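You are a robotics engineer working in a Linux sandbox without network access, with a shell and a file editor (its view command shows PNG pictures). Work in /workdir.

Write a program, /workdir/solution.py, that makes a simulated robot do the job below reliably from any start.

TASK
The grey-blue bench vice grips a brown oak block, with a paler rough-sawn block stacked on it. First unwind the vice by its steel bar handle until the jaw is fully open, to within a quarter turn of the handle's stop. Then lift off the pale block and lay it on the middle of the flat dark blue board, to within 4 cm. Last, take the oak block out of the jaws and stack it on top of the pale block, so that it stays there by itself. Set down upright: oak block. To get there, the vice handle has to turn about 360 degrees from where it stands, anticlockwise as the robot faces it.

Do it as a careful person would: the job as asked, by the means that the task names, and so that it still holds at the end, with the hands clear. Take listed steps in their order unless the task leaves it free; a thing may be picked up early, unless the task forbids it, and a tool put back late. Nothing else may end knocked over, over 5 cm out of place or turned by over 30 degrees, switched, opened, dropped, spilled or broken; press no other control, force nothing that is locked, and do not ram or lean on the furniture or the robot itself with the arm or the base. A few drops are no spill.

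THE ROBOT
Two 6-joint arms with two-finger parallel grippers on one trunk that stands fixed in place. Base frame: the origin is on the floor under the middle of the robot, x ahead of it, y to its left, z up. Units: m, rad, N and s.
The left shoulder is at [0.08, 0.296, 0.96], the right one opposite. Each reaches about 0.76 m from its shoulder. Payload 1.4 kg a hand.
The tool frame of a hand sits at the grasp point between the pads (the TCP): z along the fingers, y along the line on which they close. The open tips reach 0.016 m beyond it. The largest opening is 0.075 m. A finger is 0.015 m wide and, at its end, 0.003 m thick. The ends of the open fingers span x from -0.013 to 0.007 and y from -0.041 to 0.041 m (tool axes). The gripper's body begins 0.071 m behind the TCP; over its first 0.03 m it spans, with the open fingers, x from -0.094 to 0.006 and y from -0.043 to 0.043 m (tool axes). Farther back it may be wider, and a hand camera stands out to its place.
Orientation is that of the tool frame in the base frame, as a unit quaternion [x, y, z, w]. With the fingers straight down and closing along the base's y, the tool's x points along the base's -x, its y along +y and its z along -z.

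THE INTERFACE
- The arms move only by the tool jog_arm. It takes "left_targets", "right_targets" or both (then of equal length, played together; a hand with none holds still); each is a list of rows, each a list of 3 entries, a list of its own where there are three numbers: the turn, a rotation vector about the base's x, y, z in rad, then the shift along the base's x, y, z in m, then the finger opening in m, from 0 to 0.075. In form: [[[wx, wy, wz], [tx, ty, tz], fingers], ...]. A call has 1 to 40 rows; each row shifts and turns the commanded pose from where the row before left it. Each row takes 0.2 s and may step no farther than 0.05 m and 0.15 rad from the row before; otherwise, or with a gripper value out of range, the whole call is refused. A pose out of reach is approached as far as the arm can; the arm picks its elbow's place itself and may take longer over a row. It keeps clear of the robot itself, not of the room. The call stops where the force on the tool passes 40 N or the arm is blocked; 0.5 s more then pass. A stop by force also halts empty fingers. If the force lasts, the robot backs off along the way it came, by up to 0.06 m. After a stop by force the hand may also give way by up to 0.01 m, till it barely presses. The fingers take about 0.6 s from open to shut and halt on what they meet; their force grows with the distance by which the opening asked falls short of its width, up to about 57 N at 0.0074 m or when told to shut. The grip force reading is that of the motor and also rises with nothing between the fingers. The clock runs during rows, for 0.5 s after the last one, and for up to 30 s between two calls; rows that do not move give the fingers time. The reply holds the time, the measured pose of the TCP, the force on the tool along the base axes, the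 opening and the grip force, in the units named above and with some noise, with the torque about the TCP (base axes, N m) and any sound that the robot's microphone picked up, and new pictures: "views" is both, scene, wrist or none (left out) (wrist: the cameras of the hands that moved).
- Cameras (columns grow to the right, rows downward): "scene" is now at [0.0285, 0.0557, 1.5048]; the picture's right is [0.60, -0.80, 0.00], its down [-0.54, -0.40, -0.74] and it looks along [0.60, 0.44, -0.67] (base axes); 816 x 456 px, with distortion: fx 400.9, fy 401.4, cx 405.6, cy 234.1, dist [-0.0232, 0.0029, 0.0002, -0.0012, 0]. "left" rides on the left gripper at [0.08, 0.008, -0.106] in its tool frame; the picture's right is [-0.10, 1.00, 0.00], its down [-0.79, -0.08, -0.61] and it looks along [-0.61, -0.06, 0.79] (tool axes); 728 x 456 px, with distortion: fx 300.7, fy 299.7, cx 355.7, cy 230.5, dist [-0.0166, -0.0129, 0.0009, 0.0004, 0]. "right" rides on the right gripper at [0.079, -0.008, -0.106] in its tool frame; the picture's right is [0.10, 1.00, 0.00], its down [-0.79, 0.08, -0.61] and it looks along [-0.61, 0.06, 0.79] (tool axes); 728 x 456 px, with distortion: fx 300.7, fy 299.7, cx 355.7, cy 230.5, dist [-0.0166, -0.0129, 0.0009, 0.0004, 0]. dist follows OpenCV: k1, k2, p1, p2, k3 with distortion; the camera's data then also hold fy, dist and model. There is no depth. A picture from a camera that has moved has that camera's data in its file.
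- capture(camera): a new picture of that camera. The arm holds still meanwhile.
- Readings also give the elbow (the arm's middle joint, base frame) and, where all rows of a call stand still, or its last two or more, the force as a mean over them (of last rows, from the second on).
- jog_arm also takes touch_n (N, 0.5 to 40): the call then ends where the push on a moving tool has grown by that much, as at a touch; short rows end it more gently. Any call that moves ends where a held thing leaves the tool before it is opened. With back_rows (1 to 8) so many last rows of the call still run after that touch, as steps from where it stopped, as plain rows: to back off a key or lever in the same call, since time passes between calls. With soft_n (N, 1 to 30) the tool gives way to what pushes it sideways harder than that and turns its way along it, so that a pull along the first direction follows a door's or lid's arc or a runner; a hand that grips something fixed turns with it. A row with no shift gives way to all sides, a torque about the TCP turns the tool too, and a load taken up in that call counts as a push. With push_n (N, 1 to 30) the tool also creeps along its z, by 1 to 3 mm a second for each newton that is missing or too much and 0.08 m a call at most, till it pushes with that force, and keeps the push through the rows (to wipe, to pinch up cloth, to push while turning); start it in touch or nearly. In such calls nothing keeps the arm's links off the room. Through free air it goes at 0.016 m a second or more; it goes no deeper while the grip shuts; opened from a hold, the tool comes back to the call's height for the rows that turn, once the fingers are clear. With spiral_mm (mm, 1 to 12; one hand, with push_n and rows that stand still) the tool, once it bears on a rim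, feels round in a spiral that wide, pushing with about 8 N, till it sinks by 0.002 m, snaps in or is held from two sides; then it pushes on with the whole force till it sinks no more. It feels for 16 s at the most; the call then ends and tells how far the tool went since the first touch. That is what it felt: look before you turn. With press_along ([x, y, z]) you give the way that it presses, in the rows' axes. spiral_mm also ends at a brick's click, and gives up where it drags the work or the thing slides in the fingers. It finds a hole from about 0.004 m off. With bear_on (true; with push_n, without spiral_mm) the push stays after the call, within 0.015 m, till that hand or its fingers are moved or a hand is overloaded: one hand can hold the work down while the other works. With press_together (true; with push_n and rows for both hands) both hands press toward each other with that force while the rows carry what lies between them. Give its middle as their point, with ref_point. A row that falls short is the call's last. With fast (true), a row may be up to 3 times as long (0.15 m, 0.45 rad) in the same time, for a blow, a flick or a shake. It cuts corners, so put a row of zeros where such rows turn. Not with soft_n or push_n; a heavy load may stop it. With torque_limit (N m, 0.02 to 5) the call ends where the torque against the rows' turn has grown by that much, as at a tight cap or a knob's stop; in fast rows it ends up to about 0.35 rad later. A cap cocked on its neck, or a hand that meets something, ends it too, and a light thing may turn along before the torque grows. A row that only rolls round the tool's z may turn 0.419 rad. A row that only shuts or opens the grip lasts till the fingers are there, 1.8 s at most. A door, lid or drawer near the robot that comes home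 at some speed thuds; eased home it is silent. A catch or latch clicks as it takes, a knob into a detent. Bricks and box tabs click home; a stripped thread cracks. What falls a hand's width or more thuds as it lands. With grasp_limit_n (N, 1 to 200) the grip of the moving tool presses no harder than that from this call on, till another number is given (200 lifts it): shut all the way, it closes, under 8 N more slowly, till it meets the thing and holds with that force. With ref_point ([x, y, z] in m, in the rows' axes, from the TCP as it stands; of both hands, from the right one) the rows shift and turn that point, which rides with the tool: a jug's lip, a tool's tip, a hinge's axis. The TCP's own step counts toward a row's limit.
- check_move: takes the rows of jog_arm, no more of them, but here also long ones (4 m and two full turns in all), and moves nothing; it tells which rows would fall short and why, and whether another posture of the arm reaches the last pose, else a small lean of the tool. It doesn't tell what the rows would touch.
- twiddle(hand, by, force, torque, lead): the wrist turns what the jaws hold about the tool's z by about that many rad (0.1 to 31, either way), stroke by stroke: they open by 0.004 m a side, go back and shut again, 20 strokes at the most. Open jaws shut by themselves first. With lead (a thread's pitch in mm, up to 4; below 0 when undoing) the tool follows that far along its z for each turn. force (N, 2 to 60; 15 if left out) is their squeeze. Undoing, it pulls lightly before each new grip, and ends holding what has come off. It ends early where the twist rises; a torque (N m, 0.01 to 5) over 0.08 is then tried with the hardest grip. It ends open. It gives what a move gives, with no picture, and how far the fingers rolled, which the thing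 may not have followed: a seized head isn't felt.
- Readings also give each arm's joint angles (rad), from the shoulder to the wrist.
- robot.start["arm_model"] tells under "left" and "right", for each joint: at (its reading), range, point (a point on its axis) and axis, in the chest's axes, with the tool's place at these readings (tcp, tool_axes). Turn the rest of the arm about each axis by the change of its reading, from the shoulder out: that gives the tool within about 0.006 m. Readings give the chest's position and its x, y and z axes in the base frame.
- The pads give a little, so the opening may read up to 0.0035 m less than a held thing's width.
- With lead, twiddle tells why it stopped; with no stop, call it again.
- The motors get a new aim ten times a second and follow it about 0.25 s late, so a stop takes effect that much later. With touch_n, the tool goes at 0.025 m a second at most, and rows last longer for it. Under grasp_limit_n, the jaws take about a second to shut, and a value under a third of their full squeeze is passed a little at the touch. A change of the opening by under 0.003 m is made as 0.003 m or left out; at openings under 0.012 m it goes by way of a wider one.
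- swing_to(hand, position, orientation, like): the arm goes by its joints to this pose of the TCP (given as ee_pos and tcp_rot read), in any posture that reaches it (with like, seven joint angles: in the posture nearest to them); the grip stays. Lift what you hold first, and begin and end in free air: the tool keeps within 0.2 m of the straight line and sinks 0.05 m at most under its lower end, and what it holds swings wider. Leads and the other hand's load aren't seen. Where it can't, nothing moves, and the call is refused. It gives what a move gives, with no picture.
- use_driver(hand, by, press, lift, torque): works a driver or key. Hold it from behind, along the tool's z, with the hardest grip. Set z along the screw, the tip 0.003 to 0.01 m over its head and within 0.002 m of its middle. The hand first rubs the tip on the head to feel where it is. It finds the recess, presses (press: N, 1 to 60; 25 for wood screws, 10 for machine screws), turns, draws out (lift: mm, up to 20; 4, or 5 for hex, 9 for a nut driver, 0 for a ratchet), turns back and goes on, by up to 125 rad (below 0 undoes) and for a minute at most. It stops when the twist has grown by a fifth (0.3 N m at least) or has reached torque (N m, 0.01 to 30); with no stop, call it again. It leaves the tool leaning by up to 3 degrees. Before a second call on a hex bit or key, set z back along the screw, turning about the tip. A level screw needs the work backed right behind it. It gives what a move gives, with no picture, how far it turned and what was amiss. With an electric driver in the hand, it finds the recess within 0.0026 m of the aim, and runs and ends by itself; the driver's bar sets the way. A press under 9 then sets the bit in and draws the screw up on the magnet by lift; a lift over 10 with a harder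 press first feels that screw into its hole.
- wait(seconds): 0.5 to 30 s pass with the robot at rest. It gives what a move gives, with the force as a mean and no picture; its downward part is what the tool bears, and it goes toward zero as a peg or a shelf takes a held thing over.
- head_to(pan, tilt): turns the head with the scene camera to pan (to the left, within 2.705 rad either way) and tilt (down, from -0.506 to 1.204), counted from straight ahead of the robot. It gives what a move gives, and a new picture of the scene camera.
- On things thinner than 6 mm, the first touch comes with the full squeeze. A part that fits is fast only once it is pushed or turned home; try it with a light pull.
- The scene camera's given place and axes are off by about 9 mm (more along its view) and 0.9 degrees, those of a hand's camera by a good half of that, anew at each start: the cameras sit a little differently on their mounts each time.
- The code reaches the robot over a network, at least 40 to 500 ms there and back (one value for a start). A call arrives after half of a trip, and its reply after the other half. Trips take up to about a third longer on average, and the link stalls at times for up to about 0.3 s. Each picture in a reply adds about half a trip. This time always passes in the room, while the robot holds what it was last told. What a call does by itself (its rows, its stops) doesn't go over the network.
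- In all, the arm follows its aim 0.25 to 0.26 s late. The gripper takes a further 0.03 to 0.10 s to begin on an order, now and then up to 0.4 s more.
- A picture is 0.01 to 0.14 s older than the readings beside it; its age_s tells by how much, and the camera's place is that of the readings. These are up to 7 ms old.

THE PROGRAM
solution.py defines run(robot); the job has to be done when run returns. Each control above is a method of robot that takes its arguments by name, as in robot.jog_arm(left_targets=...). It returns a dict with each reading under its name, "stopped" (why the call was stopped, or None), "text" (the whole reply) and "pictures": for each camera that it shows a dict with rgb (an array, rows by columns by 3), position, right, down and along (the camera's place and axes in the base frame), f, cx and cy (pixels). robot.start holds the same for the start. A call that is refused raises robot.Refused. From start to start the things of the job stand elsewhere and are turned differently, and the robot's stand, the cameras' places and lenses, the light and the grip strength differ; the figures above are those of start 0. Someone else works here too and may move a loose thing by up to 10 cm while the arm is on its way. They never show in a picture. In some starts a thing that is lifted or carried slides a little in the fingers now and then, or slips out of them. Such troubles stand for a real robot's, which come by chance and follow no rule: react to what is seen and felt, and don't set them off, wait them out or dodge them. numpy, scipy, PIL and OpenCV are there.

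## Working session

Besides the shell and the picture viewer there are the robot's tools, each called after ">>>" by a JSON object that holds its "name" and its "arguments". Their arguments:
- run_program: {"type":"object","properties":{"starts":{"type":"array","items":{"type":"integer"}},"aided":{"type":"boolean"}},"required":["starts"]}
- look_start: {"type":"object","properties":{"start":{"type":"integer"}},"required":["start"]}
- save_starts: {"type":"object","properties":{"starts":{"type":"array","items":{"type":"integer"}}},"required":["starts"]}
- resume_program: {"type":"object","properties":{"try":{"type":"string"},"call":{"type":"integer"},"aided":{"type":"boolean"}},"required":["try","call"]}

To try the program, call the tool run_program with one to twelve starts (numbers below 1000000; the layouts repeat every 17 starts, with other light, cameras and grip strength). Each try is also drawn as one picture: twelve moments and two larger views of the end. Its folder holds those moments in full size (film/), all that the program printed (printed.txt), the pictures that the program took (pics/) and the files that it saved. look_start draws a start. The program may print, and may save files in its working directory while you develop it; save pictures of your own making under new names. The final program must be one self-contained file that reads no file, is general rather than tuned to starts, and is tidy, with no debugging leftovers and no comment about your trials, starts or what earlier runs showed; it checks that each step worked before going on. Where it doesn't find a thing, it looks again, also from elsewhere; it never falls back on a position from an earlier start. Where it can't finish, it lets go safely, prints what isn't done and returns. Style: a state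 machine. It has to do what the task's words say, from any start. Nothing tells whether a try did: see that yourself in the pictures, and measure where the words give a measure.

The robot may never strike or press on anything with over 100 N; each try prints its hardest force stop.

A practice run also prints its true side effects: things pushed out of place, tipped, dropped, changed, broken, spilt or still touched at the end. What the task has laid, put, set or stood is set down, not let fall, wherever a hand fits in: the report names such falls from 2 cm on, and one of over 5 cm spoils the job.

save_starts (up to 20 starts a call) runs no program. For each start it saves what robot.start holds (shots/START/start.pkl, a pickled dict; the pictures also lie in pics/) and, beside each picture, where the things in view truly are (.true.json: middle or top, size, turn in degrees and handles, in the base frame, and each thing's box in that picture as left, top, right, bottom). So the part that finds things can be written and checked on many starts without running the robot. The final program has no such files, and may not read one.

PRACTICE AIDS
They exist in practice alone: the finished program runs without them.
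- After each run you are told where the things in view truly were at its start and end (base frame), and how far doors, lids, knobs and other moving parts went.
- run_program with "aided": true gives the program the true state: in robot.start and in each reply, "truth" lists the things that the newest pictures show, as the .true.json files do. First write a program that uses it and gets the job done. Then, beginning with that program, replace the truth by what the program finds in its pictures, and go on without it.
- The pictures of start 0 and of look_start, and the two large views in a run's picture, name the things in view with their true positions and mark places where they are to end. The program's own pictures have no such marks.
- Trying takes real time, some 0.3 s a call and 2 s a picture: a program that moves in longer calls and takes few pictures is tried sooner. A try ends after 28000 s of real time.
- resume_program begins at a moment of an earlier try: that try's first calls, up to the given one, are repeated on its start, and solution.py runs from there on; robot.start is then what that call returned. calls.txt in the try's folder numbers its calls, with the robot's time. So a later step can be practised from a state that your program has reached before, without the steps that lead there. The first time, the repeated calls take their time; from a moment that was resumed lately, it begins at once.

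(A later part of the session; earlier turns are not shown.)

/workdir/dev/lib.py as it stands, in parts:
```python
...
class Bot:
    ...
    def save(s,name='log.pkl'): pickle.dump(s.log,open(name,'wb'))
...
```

>>> {"name": "run_program", "arguments": {"starts": [112,113,114,115,116,117,118,119,120,121,122,123]}}

```text
start 112: the program ran to its end; ended at 269 s after 104 calls; force stops 0; side effects: none; picture: runs/020_start112/film.png
truly, at the start (base frame, m): vice handle middle [0.561, -0.033, 0.955], turned to 360.2 degrees (shut 0.0, open 2000.0); rough sawn block middle [0.665, 0.071, 1.052], turned 135.0 degrees; door blank offcut middle [0.73, 0.411, 0.909], turned 13.0 degrees; oak block middle [0.666, 0.072, 0.995], turned 135.0 degrees; disc sander stop button middle [0.496, 0.547, 0.955], slid to -0.0 (shut 0.0, open 0.003); disc sander start button middle [0.471, 0.573, 0.955], slid to -0.0 (shut 0.0, open 0.003); vice jaw middle [0.617, 0.023, 0.975], slid to 0.009 (shut 0.0, open 0.05)
truly, at the end (base frame, m): vice handle middle [0.554, -0.04, 0.955], turned to 1.9 degrees (shut 0.0, open 2000.0); rough sawn block middle [0.741, 0.414, 0.941], turned 95.0 degrees; door blank offcut middle [0.73, 0.411, 0.909], turned 13.0 degrees; oak block middle [0.748, 0.417, 0.999], turned -175.0 degrees; sanding disc middle [0.367, 0.721, 1.07], turned to 0.0 degrees (shut 0.0, open 360.0); extractor blast gate middle [0.559, 0.726, 1.2], slid to 0.0 (shut 0.0, open 0.085); disc sander start button middle [0.471, 0.573, 0.955], slid to -0.0 (shut 0.0, open 0.003); disc sander stop button middle [0.496, 0.547, 0.955], slid to -0.0 (shut 0.0, open 0.003)
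truly, parts that move: vice handle turns from 0 (shut) to 2000 (open) degrees: 360.2 at the start, -0 to 360.2 on the way, 1.9 at the end; disc sander stop button slides from 0 (shut) to 3 (open) mm: -0 at the start, -0 to -0 on the way, -0 at the end; disc sander start button slides from 0 (shut) to 3 (open) mm: -0 at the start, -0 to -0 on the way, -0 at the end; vice jaw slides from 0 (shut) to 50 (open) mm: 9 at the start, -0 to 9 on the way, 0 at the end; sanding disc turns from 0 (shut) to 360 (open) degrees: 0 at the start, 0 to 0 on the way, 0 at the end; extractor blast gate slides from 0 (shut) to 85 (open) mm: 0 at the start, 0 to 0 on the way, 0 at the end; hinge cup mark slides from 0 (shut) to 12 (open) mm: 0 at the start, 0 to 0 on the way, 0 at the end; cover caps drawer slides from 0 (shut) to 130 (open) mm: -0 at the start, -0 to -0 on the way, -0 at the end
The vice is open, the pale block lies on the board and the oak block stands on it.

start 113: the program ran to its end; ended at 276 s after 113 calls; force stops 0; side effects: none; picture: runs/020_start113/film.png
truly, at the start (base frame, m): vice handle middle [0.561, 0.037, 0.955], turned to 360.2 degrees (shut 0.0, open 2000.0); rough sawn block middle [0.665, 0.142, 1.052], turned 135.0 degrees; door blank offcut middle [0.641, 0.419, 0.909], turned -164.0 degrees; oak block middle [0.666, 0.142, 0.995], turned 135.0 degrees; hinge cup mark middle [0.652, 0.38, 0.918], slid to 0.0 (shut 0.0, open 0.012); disc sander stop button middle [0.496, 0.618, 0.955], slid to -0.0 (shut 0.0, open 0.003); vice jaw middle [0.617, 0.094, 0.975], slid to 0.009 (shut 0.0, open 0.05); disc sander start button middle [0.471, 0.643, 0.955], slid to -0.0 (shut 0.0, open 0.003)
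truly, at the end (base frame, m): vice handle middle [0.554, 0.031, 0.955], turned to 3.0 degrees (shut 0.0, open 2000.0); rough sawn block middle [0.643, 0.422, 0.941], turned 91.0 degrees; door blank offcut middle [0.641, 0.419, 0.909], turned -164.0 degrees; oak block middle [0.646, 0.424, 0.999], turned -179.0 degrees; sanding disc middle [0.367, 0.791, 1.07], turned to 0.0 degrees (shut 0.0, open 360.0); disc sander start button middle [0.471, 0.643, 0.955], slid to -0.0 (shut 0.0, open 0.003); disc sander stop button middle [0.496, 0.618, 0.955], slid to -0.0 (shut 0.0, open 0.003); extractor blast gate middle [0.559, 0.796, 1.2], slid to 0.0 (shut 0.0, open 0.085)
truly, parts that move: vice handle turns from 0 (shut) to 2000 (open) degrees: 360.2 at the start, -0 to 360.2 on the way, 3 at the end; hinge cup mark slides from 0 (shut) to 12 (open) mm: 0 at the start, 0 to 0 on the way, 0 at the end; disc sander stop button slides from 0 (shut) to 3 (open) mm: -0 at the start, -0 to -0 on the way, -0 at the end; vice jaw slides from 0 (shut) to 50 (open) mm: 9 at the start, -0 to 9 on the way, 0.1 at the end; disc sander start button slides from 0 (shut) to 3 (open) mm: -0 at the start, -0 to -0 on the way, -0 at the end; sanding disc turns from 0 (shut) to 360 (open) degrees: 0 at the start, 0 to 0 on the way, 0 at the end; extractor blast gate slides from 0 (shut) to 85 (open) mm: 0 at the start, 0 to 0 on the way, 0 at the end
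The vice is open, the pale block lies on the board and the oak block stands on it.

start 114: the program ran to its end; ended at 227 s after 92 calls; force stops 0; side effects: none; picture: runs/020_start114/film.png
truly, at the start (base frame, m): vice handle middle [0.349, 0.179, 0.955], turned to 360.2 degrees (shut 0.0, open 2000.0); rough sawn block middle [0.453, 0.283, 1.052], turned 135.0 degrees; door blank offcut middle [0.58, 0.61, 0.909], turned -120.0 degrees; oak block middle [0.454, 0.284, 0.995], turned 135.0 degrees; vice jaw middle [0.405, 0.235, 0.975], slid to 0.009 (shut 0.0, open 0.05); disc sander stop button middle [0.284, 0.759, 0.955], slid to -0.0 (shut 0.0, open 0.003); disc sander start button middle [0.259, 0.785, 0.955], slid to -0.0 (shut 0.0, open 0.003); hinge cup mark middle [0.614, 0.589, 0.918], slid to 0.0 (shut 0.0, open 0.012)
truly, at the end (base frame, m): vice handle middle [0.342, 0.173, 0.955], turned to 1.3 degrees (shut 0.0, open 2000.0); rough sawn block middle [0.578, 0.611, 0.941], turned 118.0 degrees; door blank offcut middle [0.58, 0.61, 0.909], turned -120.0 degrees; oak block middle [0.577, 0.611, 0.999], turned -151.0 degrees; disc sander stop button middle [0.284, 0.759, 0.955], slid to -0.0 (shut 0.0, open 0.003); disc sander start button middle [0.259, 0.785, 0.955], slid to -0.0 (shut 0.0, open 0.003); sanding disc middle [0.155, 0.933, 1.07], turned to 0.0 degrees (shut 0.0, open 360.0)
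truly, parts that move: vice handle turns from 0 (shut) to 2000 (open) degrees: 360.2 at the start, -0 to 360.2 on the way, 1.3 at the end; vice jaw slides from 0 (shut) to 50 (open) mm: 9 at the start, -0 to 9 on the way, 0 at the end; disc sander stop button slides from 0 (shut) to 3 (open) mm: -0 at the start, -0 to -0 on the way, -0 at the end; disc sander start button slides from 0 (shut) to 3 (open) mm: -0 at the start, -0 to -0 on the way, -0 at the end; hinge cup mark slides from 0 (shut) to 12 (open) mm: 0 at the start, 0 to 0 on the way, 0 at the end; extractor blast gate slides from 0 (shut) to 85 (open) mm: 0 at the start, 0 to 0 on the way, 0 at the end; sanding disc turns from 0 (shut) to 360 (open) degrees: 0 at the start, 0 to 0 on the way, 0 at the end; chip extractor stop button slides from 0 (shut) to 3 (open) mm: -0 at the start, -0 to -0 on the way, -0 at the end
The vice is open, the pale block lies on the board and the oak block stands on it.

start 115: the program ran to its end; ended at 219 s after 87 calls; force stops 0; side effects: none; picture: runs/020_start115/film.png
truly, at the start (base frame, m): vice handle middle [0.49, 0.179, 0.955], turned to 360.2 degrees (shut 0.0, open 2000.0); rough sawn block middle [0.594, 0.283, 1.052], turned 135.0 degrees; door blank offcut middle [0.556, 0.609, 0.909], turned -29.0 degrees; oak block middle [0.595, 0.284, 0.995], turned 135.0 degrees; vice jaw middle [0.546, 0.235, 0.975], slid to 0.009 (shut 0.0, open 0.05); hinge cup mark middle [0.576, 0.644, 0.918], slid to 0.0 (shut 0.0, open 0.012)
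truly, at the end (base frame, m): vice handle middle [0.484, 0.173, 0.955], turned to 4.8 degrees (shut 0.0, open 2000.0); rough sawn block middle [0.561, 0.615, 0.941], turned 107.0 degrees; door blank offcut middle [0.556, 0.609, 0.909], turned -29.0 degrees; oak block middle [0.565, 0.619, 0.999], turned -163.0 degrees; sanding disc middle [0.296, 0.933, 1.07], turned to 0.0 degrees (shut 0.0, open 360.0); disc sander start button middle [0.4, 0.785, 0.955], slid to -0.0 (shut 0.0, open 0.003); disc sander stop button middle [0.426, 0.759, 0.955], slid to -0.0 (shut 0.0, open 0.003)
truly, parts that move: vice handle turns from 0 (shut) to 2000 (open) degrees: 360.2 at the start, -0 to 360.2 on the way, 4.8 at the end; vice jaw slides from 0 (shut) to 50 (open) mm: 9 at the start, 0 to 9 on the way, 0.1 at the end; hinge cup mark slides from 0 (shut) to 12 (open) mm: 0 at the start, 0 to 0 on the way, 0 at the end; sanding disc turns from 0 (shut) to 360 (open) degrees: 0 at the start, 0 to 0 on the way, 0 at the end; disc sander start button slides from 0 (shut) to 3 (open) mm: -0 at the start, -0 to -0 on the way, -0 at the end; disc sander stop button slides from 0 (shut) to 3 (open) mm: -0 at the start, -0 to -0 on the way, -0 at the end; extractor blast gate slides from 0 (shut) to 85 (open) mm: 0 at the start, 0 to 0 on the way, 0 at the end
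The vice is open, the pale block lies on the board and the oak block stands on it.

start 116: the program ran to its end; ended at 286 s after 113 calls; force stops 0; side effects: none; picture: runs/020_start116/film.png
truly, at the start (base frame, m): vice handle middle [0.49, 0.108, 0.955], turned to 360.2 degrees (shut 0.0, open 2000.0); rough sawn block middle [0.594, 0.212, 1.052], turned 135.0 degrees; door blank offcut middle [0.641, 0.559, 0.909], turned 179.0 degrees; oak block middle [0.595, 0.213, 0.995], turned 135.0 degrees; vice jaw middle [0.546, 0.165, 0.975], slid to 0.009 (shut 0.0, open 0.05); hinge cup mark middle [0.64, 0.519, 0.918], slid to 0.0 (shut 0.0, open 0.012)
truly, at the end (base frame, m): vice handle middle [0.484, 0.102, 0.955], turned to 2.5 degrees (shut 0.0, open 2000.0); rough sawn block middle [0.641, 0.557, 0.941], turned 102.0 degrees; door blank offcut middle [0.641, 0.559, 0.909], turned 179.0 degrees; oak block middle [0.647, 0.563, 0.999], turned -168.0 degrees; sanding disc middle [0.296, 0.862, 1.07], turned to 0.0 degrees (shut 0.0, open 360.0); disc sander start button middle [0.4, 0.714, 0.955], slid to -0.0 (shut 0.0, open 0.003); disc sander stop button middle [0.426, 0.689, 0.955], slid to -0.0 (shut 0.0, open 0.003); extractor blast gate middle [0.489, 0.867, 1.2], slid to 0.0 (shut 0.0, open 0.085)
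truly, parts that move: vice handle turns from 0 (shut) to 2000 (open) degrees: 360.2 at the start, -0 to 360.2 on the way, 2.5 at the end; vice jaw slides from 0 (shut) to 50 (open) mm: 9 at the start, -0 to 9 on the way, 0.1 at the end; hinge cup mark slides from 0 (shut) to 12 (open) mm: 0 at the start, 0 to 0 on the way, 0 at the end; sanding disc turns from 0 (shut) to 360 (open) degrees: 0 at the start, 0 to 0 on the way, 0 at the end; extractor blast gate slides from 0 (shut) to 85 (open) mm: 0 at the start, 0 to 0 on the way, 0 at the end; disc sander start button slides from 0 (shut) to 3 (open) mm: -0 at the start, -0 to -0 on the way, -0 at the end; disc sander stop button slides from 0 (shut) to 3 (open) mm: -0 at the start, -0 to -0 on the way, -0 at the end
The vice is open, the pale block lies on the board and the oak block stands on it.

start 117: the program ran to its end; ended at 320 s after 118 calls; force stops 0; side effects: none; picture: runs/020_start117/film.png
truly, at the start (base frame, m): vice handle middle [0.631, -0.104, 0.955], turned to 360.2 degrees (shut 0.0, open 2000.0); rough sawn block middle [0.736, 0.0, 1.052], turned 135.0 degrees; door blank offcut middle [0.749, 0.319, 0.909], turned 115.0 degrees; oak block middle [0.736, 0.001, 0.995], turned 135.0 degrees; disc sander start button middle [0.542, 0.502, 0.955], slid to -0.0 (shut 0.0, open 0.003); disc sander stop button middle [0.567, 0.477, 0.955], slid to -0.0 (shut 0.0, open 0.003); vice jaw middle [0.688, -0.048, 0.975], slid to 0.009 (shut 0.0, open 0.05); hinge cup mark middle [0.712, 0.302, 0.918], slid to 0.0 (shut 0.0, open 0.012)
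truly, at the end (base frame, m): vice handle middle [0.625, -0.11, 0.955], turned to 1.7 degrees (shut 0.0, open 2000.0); rough sawn block middle [0.748, 0.318, 0.941], turned 94.0 degrees; door blank offcut middle [0.749, 0.319, 0.909], turned 115.0 degrees; oak block middle [0.733, 0.317, 0.999], turned -179.0 degrees; sanding disc middle [0.438, 0.65, 1.07], turned to 0.0 degrees (shut 0.0, open 360.0); extractor blast gate middle [0.63, 0.655, 1.2], slid to 0.0 (shut 0.0, open 0.085); disc sander start button middle [0.542, 0.502, 0.955], slid to -0.0 (shut 0.0, open 0.003)
truly, parts that move: vice handle turns from 0 (shut) to 2000 (open) degrees: 360.2 at the start, -0 to 360.2 on the way, 1.7 at the end; disc sander start button slides from 0 (shut) to 3 (open) mm: -0 at the start, -0 to -0 on the way, -0 at the end; disc sander stop button slides from 0 (shut) to 3 (open) mm: -0 at the start, -0 to -0 on the way, -0 at the end; vice jaw slides from 0 (shut) to 50 (open) mm: 9 at the start, 0 to 9 on the way, 0 at the end; hinge cup mark slides from 0 (shut) to 12 (open) mm: 0 at the start, 0 to 0 on the way, 0 at the end; sanding disc turns from 0 (shut) to 360 (open) degrees: 0 at the start, 0 to 0 on the way, 0 at the end; extractor blast gate slides from 0 (shut) to 85 (open) mm: 0 at the start, 0 to 0 on the way, 0 at the end
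pick: the pale block is not where it was
The vice is open, the pale block lies on the board and the oak block stands on it.

start 118: the program ran to its end; ended at 277 s after 110 calls; force stops 0; side effects: none; picture: runs/020_start118/film.png
truly, at the start (base frame, m): vice handle middle [0.49, 0.108, 0.955], turned to 360.2 degrees (shut 0.0, open 2000.0); rough sawn block middle [0.594, 0.212, 1.052], turned 135.0 degrees; door blank offcut middle [0.711, 0.482, 0.909], turned 100.0 degrees; oak block middle [0.595, 0.213, 0.995], turned 135.0 degrees; vice jaw middle [0.546, 0.165, 0.975], slid to 0.009 (shut 0.0, open 0.05); hinge cup mark middle [0.672, 0.476, 0.918], slid to 0.0 (shut 0.0, open 0.012); disc sander stop button middle [0.426, 0.689, 0.955], slid to -0.0 (shut 0.0, open 0.003); disc sander start button middle [0.4, 0.714, 0.955], slid to -0.0 (shut 0.0, open 0.003)
truly, at the end (base frame, m): vice handle middle [0.484, 0.102, 0.955], turned to 1.2 degrees (shut 0.0, open 2000.0); rough sawn block middle [0.71, 0.481, 0.941], turned 96.0 degrees; door blank offcut middle [0.711, 0.482, 0.909], turned 100.0 degrees; oak block middle [0.71, 0.484, 0.999], turned -174.0 degrees; sanding disc middle [0.296, 0.862, 1.07], turned to 0.0 degrees (shut 0.0, open 360.0); disc sander start button middle [0.4, 0.714, 0.955], slid to -0.0 (shut 0.0, open 0.003); disc sander stop button middle [0.426, 0.689, 0.955], slid to -0.0 (shut 0.0, open 0.003); extractor blast gate middle [0.489, 0.867, 1.2], slid to 0.0 (shut 0.0, open 0.085)
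truly, parts that move: vice handle turns from 0 (shut) to 2000 (open) degrees: 360.2 at the start, -0 to 360.2 on the way, 1.2 at the end; vice jaw slides from 0 (shut) to 50 (open) mm: 9 at the start, -0 to 9 on the way, 0 at the end; hinge cup mark slides from 0 (shut) to 12 (open) mm: 0 at the start, 0 to 0 on the way, 0 at the end; disc sander stop button slides from 0 (shut) to 3 (open) mm: -0 at the start, -0 to -0 on the way, -0 at the end; disc sander start button slides from 0 (shut) to 3 (open) mm: -0 at the start, -0 to -0 on the way, -0 at the end; sanding disc turns from 0 (shut) to 360 (open) degrees: 0 at the start, 0 to 0 on the way, 0 at the end; extractor blast gate slides from 0 (shut) to 85 (open) mm: 0 at the start, 0 to 0 on the way, 0 at the end; cover caps drawer slides from 0 (shut) to 130 (open) mm: -0 at the start, -0 to -0 on the way, -0 at the end
The vice is open, the pale block lies on the board and the oak block stands on it.

start 119: the program ran to its end; ended at 295 s after 105 calls; force stops 0; side effects: none; picture: runs/020_start119/film.png
truly, at the start (base frame, m): vice handle middle [0.455, 0.073, 0.955], turned to 360.2 degrees (shut 0.0, open 2000.0); rough sawn block middle [0.559, 0.177, 1.052], turned 135.0 degrees; door blank offcut middle [0.625, 0.434, 0.909], turned 172.0 degrees; oak block middle [0.56, 0.178, 0.995], turned 135.0 degrees; vice jaw middle [0.511, 0.129, 0.975], slid to 0.009 (shut 0.0, open 0.05); hinge cup mark middle [0.619, 0.395, 0.918], slid to 0.0 (shut 0.0, open 0.012)
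truly, at the end (base frame, m): vice handle middle [0.448, 0.067, 0.955], turned to 3.4 degrees (shut 0.0, open 2000.0); rough sawn block middle [0.631, 0.438, 0.941], turned 90.0 degrees; door blank offcut middle [0.625, 0.434, 0.909], turned 172.0 degrees; oak block middle [0.636, 0.443, 0.999], turned -179.0 degrees; sanding disc middle [0.261, 0.827, 1.07], turned to 0.0 degrees (shut 0.0, open 360.0); extractor blast gate middle [0.453, 0.832, 1.2], slid to 0.0 (shut 0.0, open 0.085); disc sander start button middle [0.365, 0.679, 0.955], slid to -0.0 (shut 0.0, open 0.003); disc sander stop button middle [0.39, 0.653, 0.955], slid to -0.0 (shut 0.0, open 0.003)
truly, parts that move: vice handle turns from 0 (shut) to 2000 (open) degrees: 360.2 at the start, -0 to 360.2 on the way, 3.4 at the end; vice jaw slides from 0 (shut) to 50 (open) mm: 9 at the start, -0 to 9 on the way, 0.1 at the end; hinge cup mark slides from 0 (shut) to 12 (open) mm: 0 at the start, 0 to 0 on the way, 0 at the end; sanding disc turns from 0 (shut) to 360 (open) degrees: 0 at the start, 0 to 0 on the way, 0 at the end; extractor blast gate slides from 0 (shut) to 85 (open) mm: 0 at the start, 0 to 0 on the way, 0 at the end; disc sander start button slides from 0 (shut) to 3 (open) mm: -0 at the start, -0 to -0 on the way, -0 at the end; disc sander stop button slides from 0 (shut) to 3 (open) mm: -0 at the start, -0 to -0 on the way, -0 at the end; chip extractor start button slides from 0 (shut) to 3 (open) mm: -0 at the start, -0 to -0 on the way, -0 at the end
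The vice is open, the pale block lies on the board and the oak block stands on it.

start 120: the program ran to its end; ended at 294 s after 107 calls; force stops 0; side effects: none; picture: runs/020_start120/film.png
truly, at the start (base frame, m): vice handle middle [0.49, 0.037, 0.955], turned to 360.2 degrees (shut 0.0, open 2000.0); rough sawn block middle [0.594, 0.142, 1.052], turned 135.0 degrees; door blank offcut middle [0.649, 0.505, 0.909], turned -145.0 degrees; oak block middle [0.595, 0.142, 0.995], turned 135.0 degrees; vice jaw middle [0.546, 0.094, 0.975], slid to 0.009 (shut 0.0, open 0.05); disc sander stop button middle [0.426, 0.618, 0.955], slid to -0.0 (shut 0.0, open 0.003); hinge cup mark middle [0.672, 0.472, 0.918], slid to 0.0 (shut 0.0, open 0.012)
truly, at the end (base frame, m): vice handle middle [0.484, 0.031, 0.955], turned to 0.7 degrees (shut 0.0, open 2000.0); rough sawn block middle [0.655, 0.507, 0.941], turned 107.0 degrees; door blank offcut middle [0.649, 0.505, 0.909], turned -145.0 degrees; oak block middle [0.663, 0.512, 0.999], turned -162.0 degrees; sanding disc middle [0.296, 0.791, 1.07], turned to 0.0 degrees (shut 0.0, open 360.0); extractor blast gate middle [0.489, 0.796, 1.2], slid to 0.0 (shut 0.0, open 0.085); disc sander start button middle [0.4, 0.643, 0.955], slid to -0.0 (shut 0.0, open 0.003); disc sander stop button middle [0.426, 0.618, 0.955], slid to -0.0 (shut 0.0, open 0.003)
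truly, parts that move: vice handle turns from 0 (shut) to 2000 (open) degrees: 360.2 at the start, -0 to 360.2 on the way, 0.7 at the end; vice jaw slides from 0 (shut) to 50 (open) mm: 9 at the start, -0 to 9 on the way, 0 at the end; disc sander stop button slides from 0 (shut) to 3 (open) mm: -0 at the start, -0 to -0 on the way, -0 at the end; hinge cup mark slides from 0 (shut) to 12 (open) mm: 0 at the start, 0 to 0 on the way, 0 at the end; sanding disc turns from 0 (shut) to 360 (open) degrees: 0 at the start, 0 to 0 on the way, 0 at the end; extractor blast gate slides from 0 (shut) to 85 (open) mm: 0 at the start, 0 to 0 on the way, 0 at the end; disc sander start button slides from 0 (shut) to 3 (open) mm: -0 at the start, -0 to -0 on the way, -0 at the end; cover caps drawer slides from 0 (shut) to 130 (open) mm: -0 at the start, -0 to -0 on the way, -0 at the end
The vice is open, the pale block lies on the board and the oak block stands on it.

start 121: the program ran to its end; ended at 318 s after 105 calls; force stops 0; side effects: none; picture: runs/020_start121/film.png
truly, at the start (base frame, m): vice handle middle [0.49, 0.037, 0.955], turned to 360.2 degrees (shut 0.0, open 2000.0); rough sawn block middle [0.594, 0.142, 1.052], turned 135.0 degrees; door blank offcut middle [0.626, 0.433, 0.909], turned 96.0 degrees; oak block middle [0.595, 0.142, 0.995], turned 135.0 degrees; vice jaw middle [0.546, 0.094, 0.975], slid to 0.009 (shut 0.0, open 0.05); hinge cup mark middle [0.587, 0.429, 0.918], slid to 0.0 (shut 0.0, open 0.012)
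truly, at the end (base frame, m): vice handle middle [0.484, 0.031, 0.955], turned to 1.1 degrees (shut 0.0, open 2000.0); rough sawn block middle [0.632, 0.435, 0.941], turned 90.0 degrees; door blank offcut middle [0.626, 0.433, 0.909], turned 96.0 degrees; oak block middle [0.636, 0.438, 0.999], turned -179.0 degrees; sanding disc middle [0.296, 0.791, 1.07], turned to 0.0 degrees (shut 0.0, open 360.0); extractor blast gate middle [0.489, 0.796, 1.2], slid to 0.0 (shut 0.0, open 0.085); disc sander start button middle [0.4, 0.643, 0.955], slid to -0.0 (shut 0.0, open 0.003); disc sander stop button middle [0.426, 0.618, 0.955], slid to -0.0 (shut 0.0, open 0.003)
truly, parts that move: vice handle turns from 0 (shut) to 2000 (open) degrees: 360.2 at the start, -0 to 360.2 on the way, 1.1 at the end; vice jaw slides from 0 (shut) to 50 (open) mm: 9 at the start, -0 to 9 on the way, 0 at the end; hinge cup mark slides from 0 (shut) to 12 (open) mm: 0 at the start, 0 to 0 on the way, 0 at the end; sanding disc turns from 0 (shut) to 360 (open) degrees: 0 at the start, 0 to 0 on the way, 0 at the end; extractor blast gate slides from 0 (shut) to 85 (open) mm: 0 at the start, 0 to 0 on the way, 0 at the end; disc sander start button slides from 0 (shut) to 3 (open) mm: -0 at the start, -0 to -0 on the way, -0 at the end; disc sander stop button slides from 0 (shut) to 3 (open) mm: -0 at the start, -0 to -0 on the way, -0 at the end
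The vice is open, the pale block lies on the board and the oak block stands on it.

start 122: the program ran to its end; ended at 282 s after 112 calls; force stops 0; side effects: none; picture: runs/020_start122/film.png
truly, at the start (base frame, m): vice handle middle [0.631, -0.033, 0.955], turned to 360.2 degrees (shut 0.0, open 2000.0); rough sawn block middle [0.736, 0.071, 1.052], turned 135.0 degrees; door blank offcut middle [0.669, 0.406, 0.909], turned -163.0 degrees; oak block middle [0.736, 0.072, 0.995], turned 135.0 degrees; disc sander stop button middle [0.567, 0.547, 0.955], slid to -0.0 (shut 0.0, open 0.003); disc sander start button middle [0.542, 0.573, 0.955], slid to -0.0 (shut 0.0, open 0.003); hinge cup mark middle [0.68, 0.368, 0.918], slid to 0.0 (shut 0.0, open 0.012); vice jaw middle [0.688, 0.023, 0.975], slid to 0.009 (shut 0.0, open 0.05)
truly, at the end (base frame, m): vice handle middle [0.625, -0.04, 0.955], turned to 0.0 degrees (shut 0.0, open 2000.0); rough sawn block middle [0.642, 0.459, 0.941], turned 139.0 degrees; door blank offcut middle [0.641, 0.454, 0.909], turned -164.0 degrees; oak block middle [0.658, 0.46, 0.999], turned -134.0 degrees; sanding disc middle [0.438, 0.721, 1.07], turned to 0.0 degrees (shut 0.0, open 360.0)
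truly, parts that move: vice handle turns from 0 (shut) to 2000 (open) degrees: 360.2 at the start, -0 to 360.2 on the way, 0 at the end; disc sander stop button slides from 0 (shut) to 3 (open) mm: -0 at the start, -0 to -0 on the way, -0 at the end; disc sander start button slides from 0 (shut) to 3 (open) mm: -0 at the start, -0 to -0 on the way, -0 at the end; hinge cup mark slides from 0 (shut) to 12 (open) mm: 0 at the start, 0 to 0 on the way, 0 at the end; vice jaw slides from 0 (shut) to 50 (open) mm: 9 at the start, -0 to 9 on the way, 0 at the end; sanding disc turns from 0 (shut) to 360 (open) degrees: 0 at the start, 0 to 0 on the way, 0 at the end; extractor blast gate slides from 0 (shut) to 85 (open) mm: 0 at the start, 0 to 0 on the way, 0 at the end
The vice is open, the pale block lies on the board and the oak block stands on it.

start 123: the program ran to its end; ended at 271 s after 111 calls; force stops 0; side effects: none; picture: runs/020_start123/film.png
truly, at the start (base frame, m): vice handle middle [0.631, -0.104, 0.955], turned to 360.2 degrees (shut 0.0, open 2000.0); rough sawn block middle [0.736, 0.0, 1.052], turned 135.0 degrees; door blank offcut middle [0.729, 0.268, 0.909], turned 6.0 degrees; oak block middle [0.736, 0.001, 0.995], turned 135.0 degrees; disc sander start button middle [0.542, 0.502, 0.955], slid to -0.0 (shut 0.0, open 0.003); disc sander stop button middle [0.567, 0.477, 0.955], slid to -0.0 (shut 0.0, open 0.003); vice jaw middle [0.688, -0.048, 0.975], slid to 0.009 (shut 0.0, open 0.05); hinge cup mark middle [0.725, 0.308, 0.918], slid to 0.0 (shut 0.0, open 0.012)
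truly, at the end (base frame, m): vice handle middle [0.625, -0.11, 0.955], turned to 1.1 degrees (shut 0.0, open 2000.0); rough sawn block middle [0.729, 0.269, 0.941], turned 90.0 degrees; door blank offcut middle [0.729, 0.268, 0.909], turned 6.0 degrees; oak block middle [0.733, 0.274, 0.999], turned -180.0 degrees; sanding disc middle [0.438, 0.65, 1.07], turned to 0.0 degrees (shut 0.0, open 360.0); extractor blast gate middle [0.63, 0.655, 1.2], slid to 0.0 (shut 0.0, open 0.085)
truly, parts that move: vice handle turns from 0 (shut) to 2000 (open) degrees: 360.2 at the start, -0 to 360.2 on the way, 1.1 at the end; disc sander start button slides from 0 (shut) to 3 (open) mm: -0 at the start, -0 to -0 on the way, -0 at the end; disc sander stop button slides from 0 (shut) to 3 (open) mm: -0 at the start, -0 to -0 on the way, -0 at the end; vice jaw slides from 0 (shut) to 50 (open) mm: 9 at the start, -0 to 9 on the way, 0 at the end; hinge cup mark slides from 0 (shut) to 12 (open) mm: 0 at the start, 0 to 0 on the way, 0 at the end; sanding disc turns from 0 (shut) to 360 (open) degrees: 0 at the start, 0 to 0 on the way, 0 at the end; extractor blast gate slides from 0 (shut) to 85 (open) mm: 0 at the start, 0 to 0 on the way, 0 at the end
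The vice is open, the pale block lies on the board and the oak block stands on it.
```

```bash
cd /workdir; for s in 019_start106 020_start117 020_start122; do echo $s; ls runs/$s/pics | grep png | tr '\n' ' '; echo; done; grep -n "not where it was" -B32 -A12 solution.py | sed -n 1,110p
```

```text
019_start106
000_left.png 000_right.png 000_scene.png 004_scene.png 007_right.png 019_right.png 031_right.png 043_scene.png 046_right.png 057_scene.png 062_scene.png 068_scene.png 071_left.png 074_scene.png 077_left.png 087_scene.png 092_scene.png 098_scene.png 101_left.png 112_scene.png 117_scene.png 122_scene.png 124_left.png 146_scene.png 151_scene.png 156_scene.png 
020_start117
000_left.png 000_right.png 000_scene.png 004_scene.png 007_right.png 019_right.png 031_right.png 043_scene.png 046_right.png 057_scene.png 062_scene.png 068_scene.png 071_left.png 074_scene.png 077_left.png 090_scene.png 098_scene.png 104_scene.png 106_left.png 122_scene.png 126_scene.png 135_scene.png 140_scene.png 
020_start122
000_left.png 000_right.png 000_scene.png 004_scene.png 007_right.png 019_right.png 031_right.png 043_scene.png 046_right.png 060_scene.png 065_scene.png 071_scene.png 074_left.png 088_scene.png 092_scene.png 097_scene.png 103_scene.png 105_left.png 126_scene.png 131_scene.png 136_scene.png 
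1530-
1531-        Returns the view, with its camera put right.
1532-        """
1533-        world, view, read = self.world, self.link.view(arm.side), self.link.tool(arm.side)
1534-        motion = read @ inverse(arm.tool)
1535-        spread = np.repeat([0.012, 0.05], 3)
1536-        whole = fit(view, moved(world.solids(), motion), place_of(read), spread, blurs=(10, 5, 2), tries=12)
1537-        if whole.found < 0.35 or whole.colour < 0.15:
1538-            arm.sighted = False
1539-            self.share_bias()
1540-            raise Trouble(f"the {arm.side} hand's camera does not show what is expected")
1541-        motion = whole.motion @ motion
1542-        if target == "handle":
1543-            world.see_bar(view, motion, rad(np.arange(-40, 41, 2)))
1544-        elif target:
1545-            motion = self.see_target(view, motion, target) @ motion
1546-        arm.rebias(step_between(inverse(motion) @ read, read))
1547-        arm.sighted = True
1548-        self.share_bias(arm.bias[:3])
1549-        view.frame = inverse(motion) @ view.frame
1550-        return view
1551-
1552-    def see_target(self, view, motion, name):
1553-        """The small motion that fits a block to the hand's picture. A doubt is left to the head's camera to settle."""
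1554-        last, others = self.world.places[name], moved(self.world.solids(name), motion)
1555-        look = lambda spread, **search: best_fit(view, [SHAPES[name]], [motion @ last], spread, others, **search)
1556-        vague = 1 if np.allclose(last, level(last)) else 3
1557-        place, near = look(vague * np.array([0.004, 0.004, 0.003, 0.015, 0.015, 0.03]), tries=4 * vague)
1558-        other, far = look((0.035, 0.035, 0.003, 0.015, 0.015, 0.2), blurs=(12, 6, 2), tries=8)
1559-        doubtful = near.found < 0.62 or (far.found > near.found + 0.08 and apart(place, other) > 0.015)
1560-        if doubtful and (self.doubted is None or apart(self.doubted, last) > 0.01):
1561-            self.doubted = last
1562:            raise Trouble(f"the {name} block is not where it was")
1563-        return near.motion if near.found > 0.55 else pose()
1564-
1565-    def see_held(self, view, resting=False):
1566-        """Measure how the block lies in the hand."""
1567-        world, move = self.world, self.move
1568-        guess = move.arm.tool @ inverse(move.held)
1569-        guesses, spread = [guess], (0.01, 0.01, 0.006, 0.04, 0.04, 0.05)
1570-        if resting:
1571-            drop, sight = move.goal[2, 3] - guess[2, 3], place_of(guess) - view.eye
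1572-            guesses = [level(shifted(guess, drop * way / way[2])) for way in (UP, sight)]
1573-            guess, spread = guesses[0], (0.008, 0.008, 0.002, 0.02, 0.02, 0.04)
1574-        place, best = best_fit(view, [SHAPES[move.name]], guesses, spread, world.solids(move.name), tries=4)
```

View /workdir/runs/020_start122/film.png

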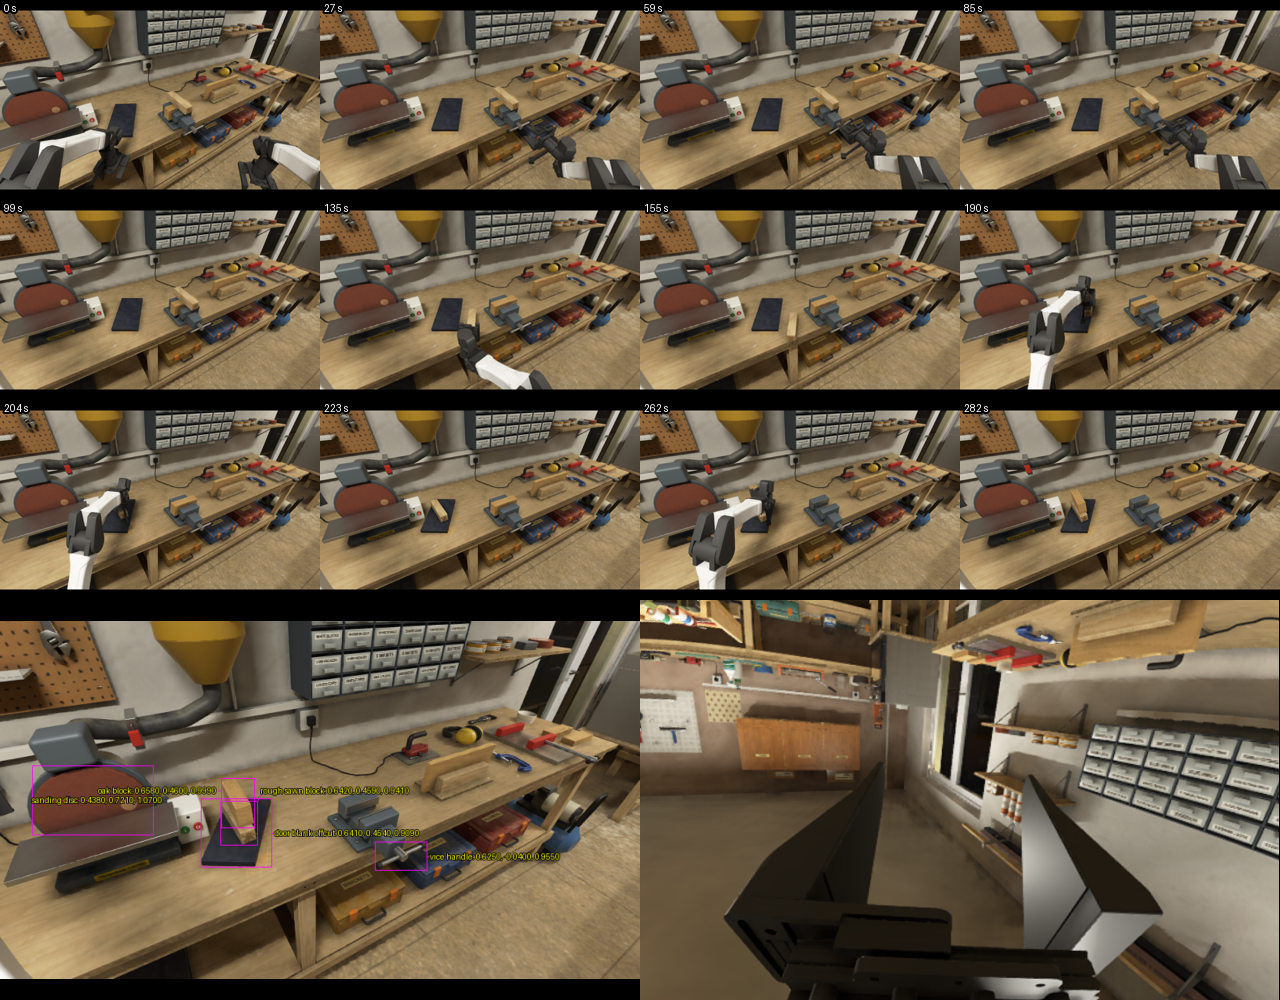

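View /workdir/runs/020_start117/film.png

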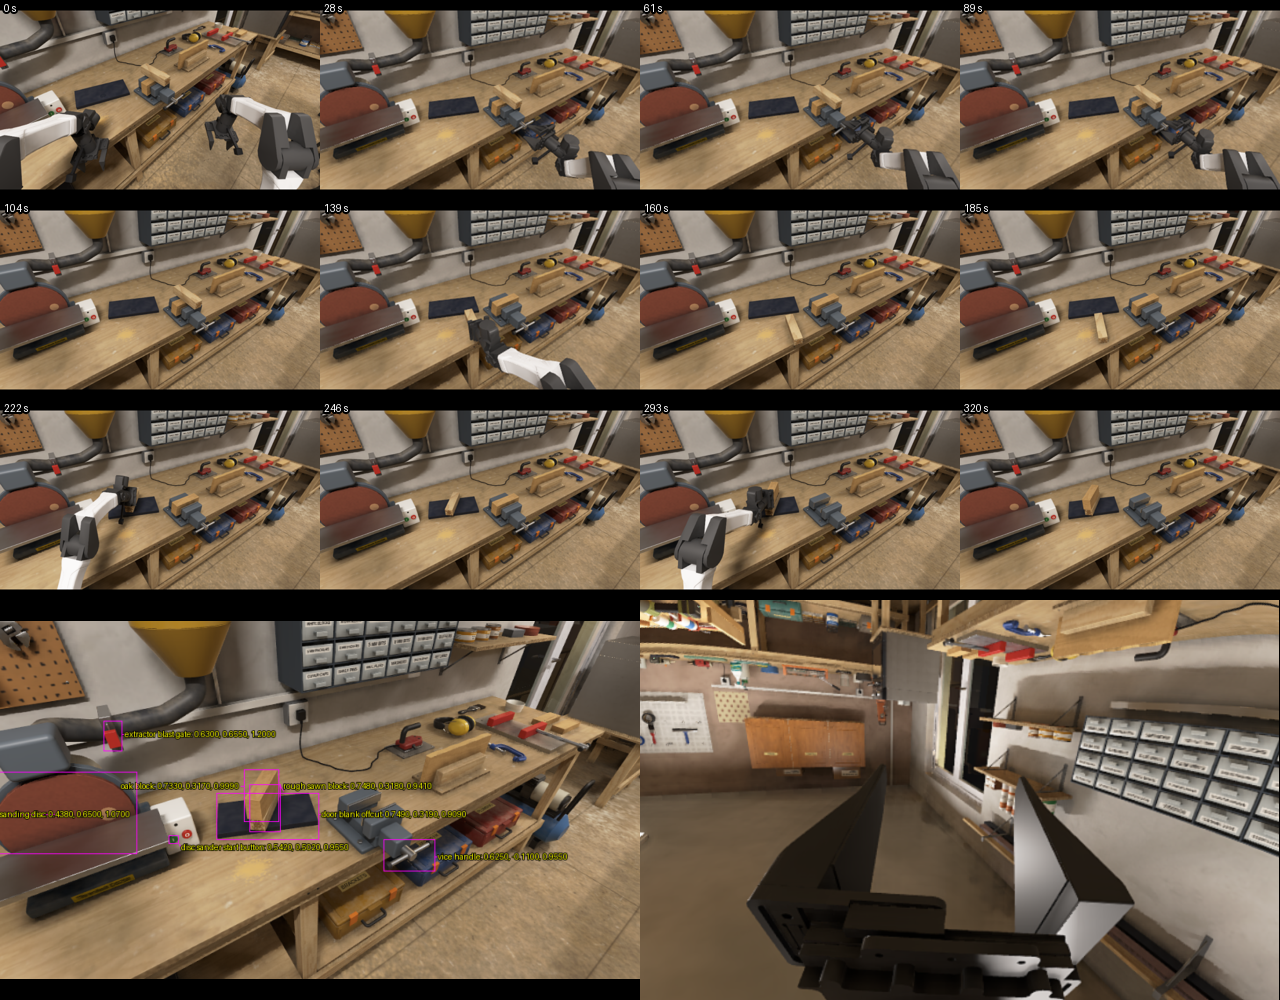

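```bash
cd /workdir; cat > /tmp/cmp.py <<'E'
from PIL import Image, ImageDraw
rows=[("019_start106",["068_scene","071_left","074_scene"]),("020_start117",["068_scene","071_left","074_scene"]),("020_start122",["071_scene","074_left","088_scene"])]
W,H=612,342
im=Image.new("RGB",(3*W,3*H))
for r,(d,ps) in enumerate(rows):
    for c,p in enumerate(ps):
        a=Image.open(f"runs/{d}/pics/{p}.png").convert("RGB")
        if "scene" in p: a=a.crop((130,130,620,404))
        a=a.resize((W,H),Image.LANCZOS)
        ImageDraw.Draw(a).text((4,4),d+" "+p,fill=(255,255,0))
        im.paste(a,(c*W,r*H))
im.save("/tmp/cmp.png")
E
python3 /tmp/cmp.py; sed -n 52,72p runs/020_start122/calls.txt | tr '\n' ';'
```

```text
52 145.2 s jog_arm;53 147.2 s jog_arm;54 155.2 s jog_arm;55 155.3 s capture;56 169.9 s jog_arm;57 170.1 s capture;58 174.4 s jog_arm;59 175.5 s jog_arm;60 178.3 s jog_arm;61 179.8 s jog_arm;62 181.2 s jog_arm;63 183.0 s jog_arm;64 184.2 s jog_arm;65 188.6 s jog_arm;66 189.6 s jog_arm;67 190.6 s jog_arm;68 191.7 s jog_arm;69 191.8 s capture;70 201.2 s jog_arm;71 204.0 s jog_arm;72 204.1 s capture;
```

View /tmp/cmp.png

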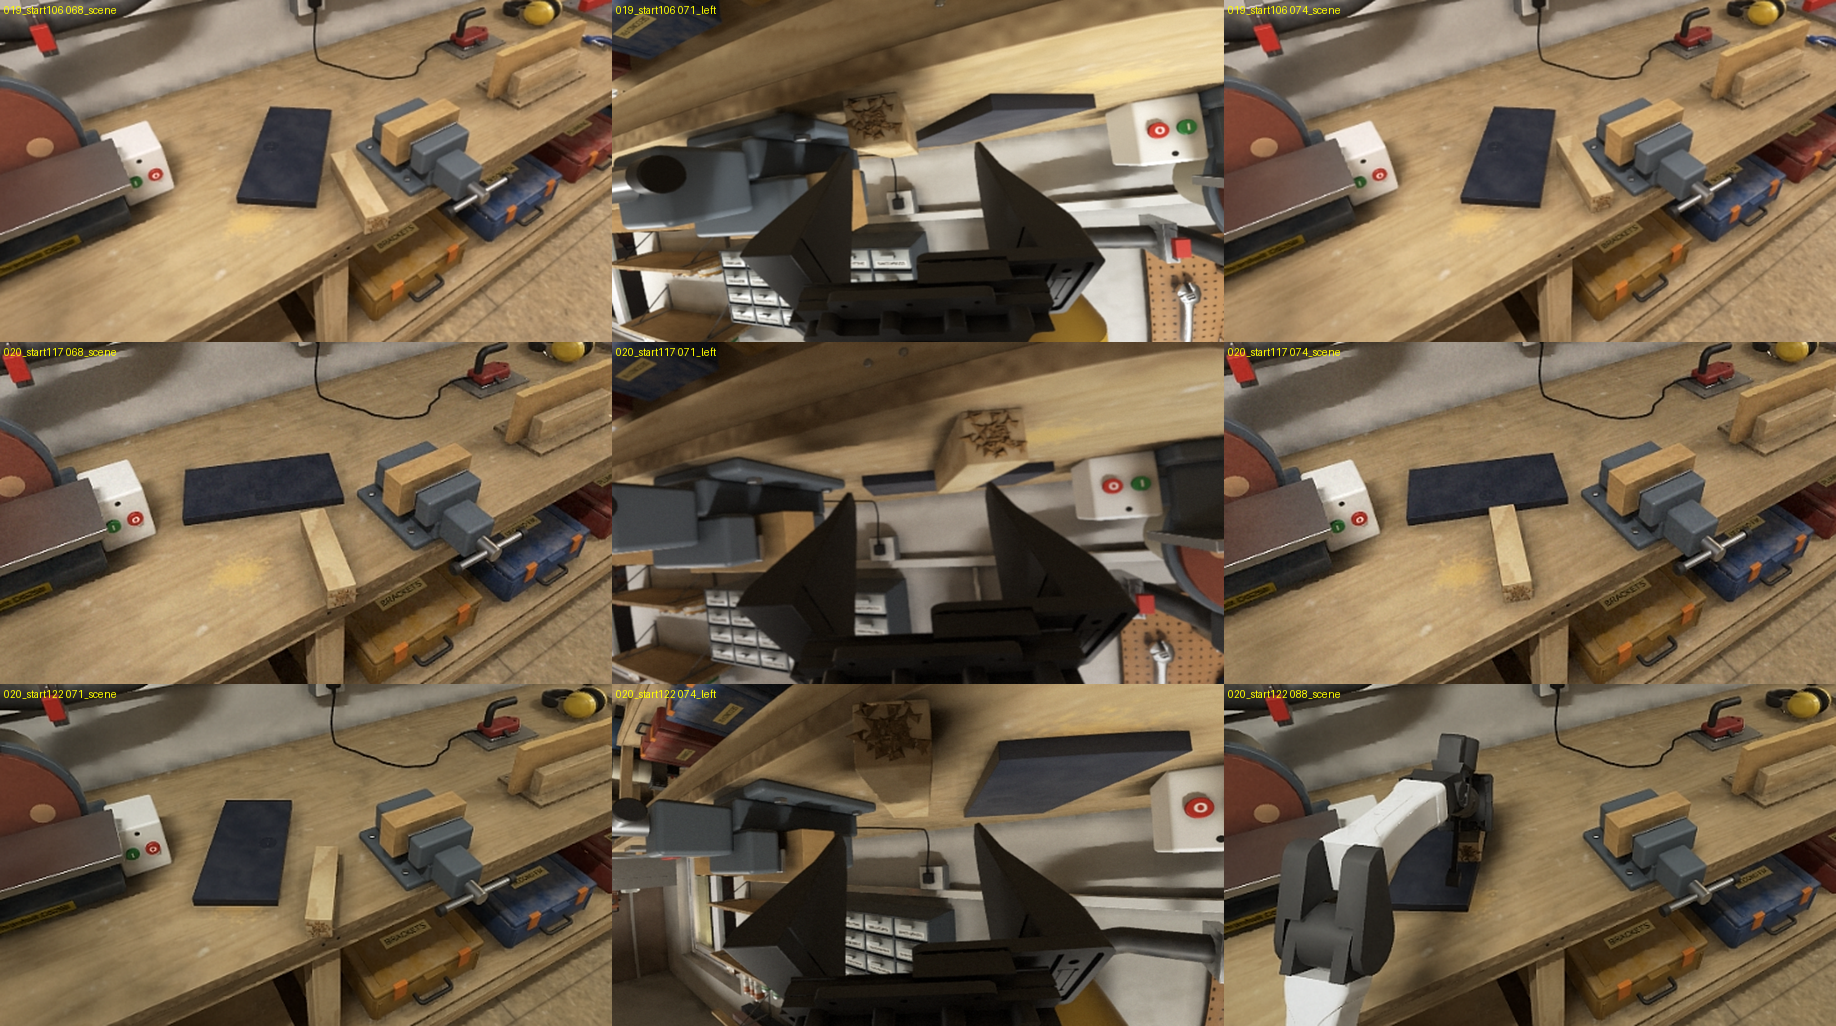

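```bash
cd /workdir; cmp solution.py dev/solution_019.py && echo unchanged; python3 -m py_compile solution.py && echo compiles; grep -nE "^(import|from) " solution.py; echo "-- file access / aids / trial notes:"; grep -nEi "\bopen\(|pickle|imwrite|imread|np\.(load|save)|truth|debug|start [0-9]|trial|earlier run" solution.py; echo "-- prints:"; grep -n "print(" solution.py; rm -rf __pycache__
```

```text
unchanged
compiles
2:from dataclasses import dataclass, replace
3:from enum import Enum, auto
4:from functools import cached_property, partial
5:from itertools import product
7:import cv2
8:import numpy as np
9:from scipy.optimize import least_squares
10:from scipy.spatial.transform import Rotation
-- file access / aids / trial notes:
-- prints:
1324:            print(f"{state.name.lower()}: {trouble}")
1390:            print("The vice is open, the pale block lies on the board and the oak block stands on it.")
1484:                print(f"give_up: {trouble}")
1485:        print("Not done: " + "; ".join(STEPS[self.steps_done:]) + ".")
```

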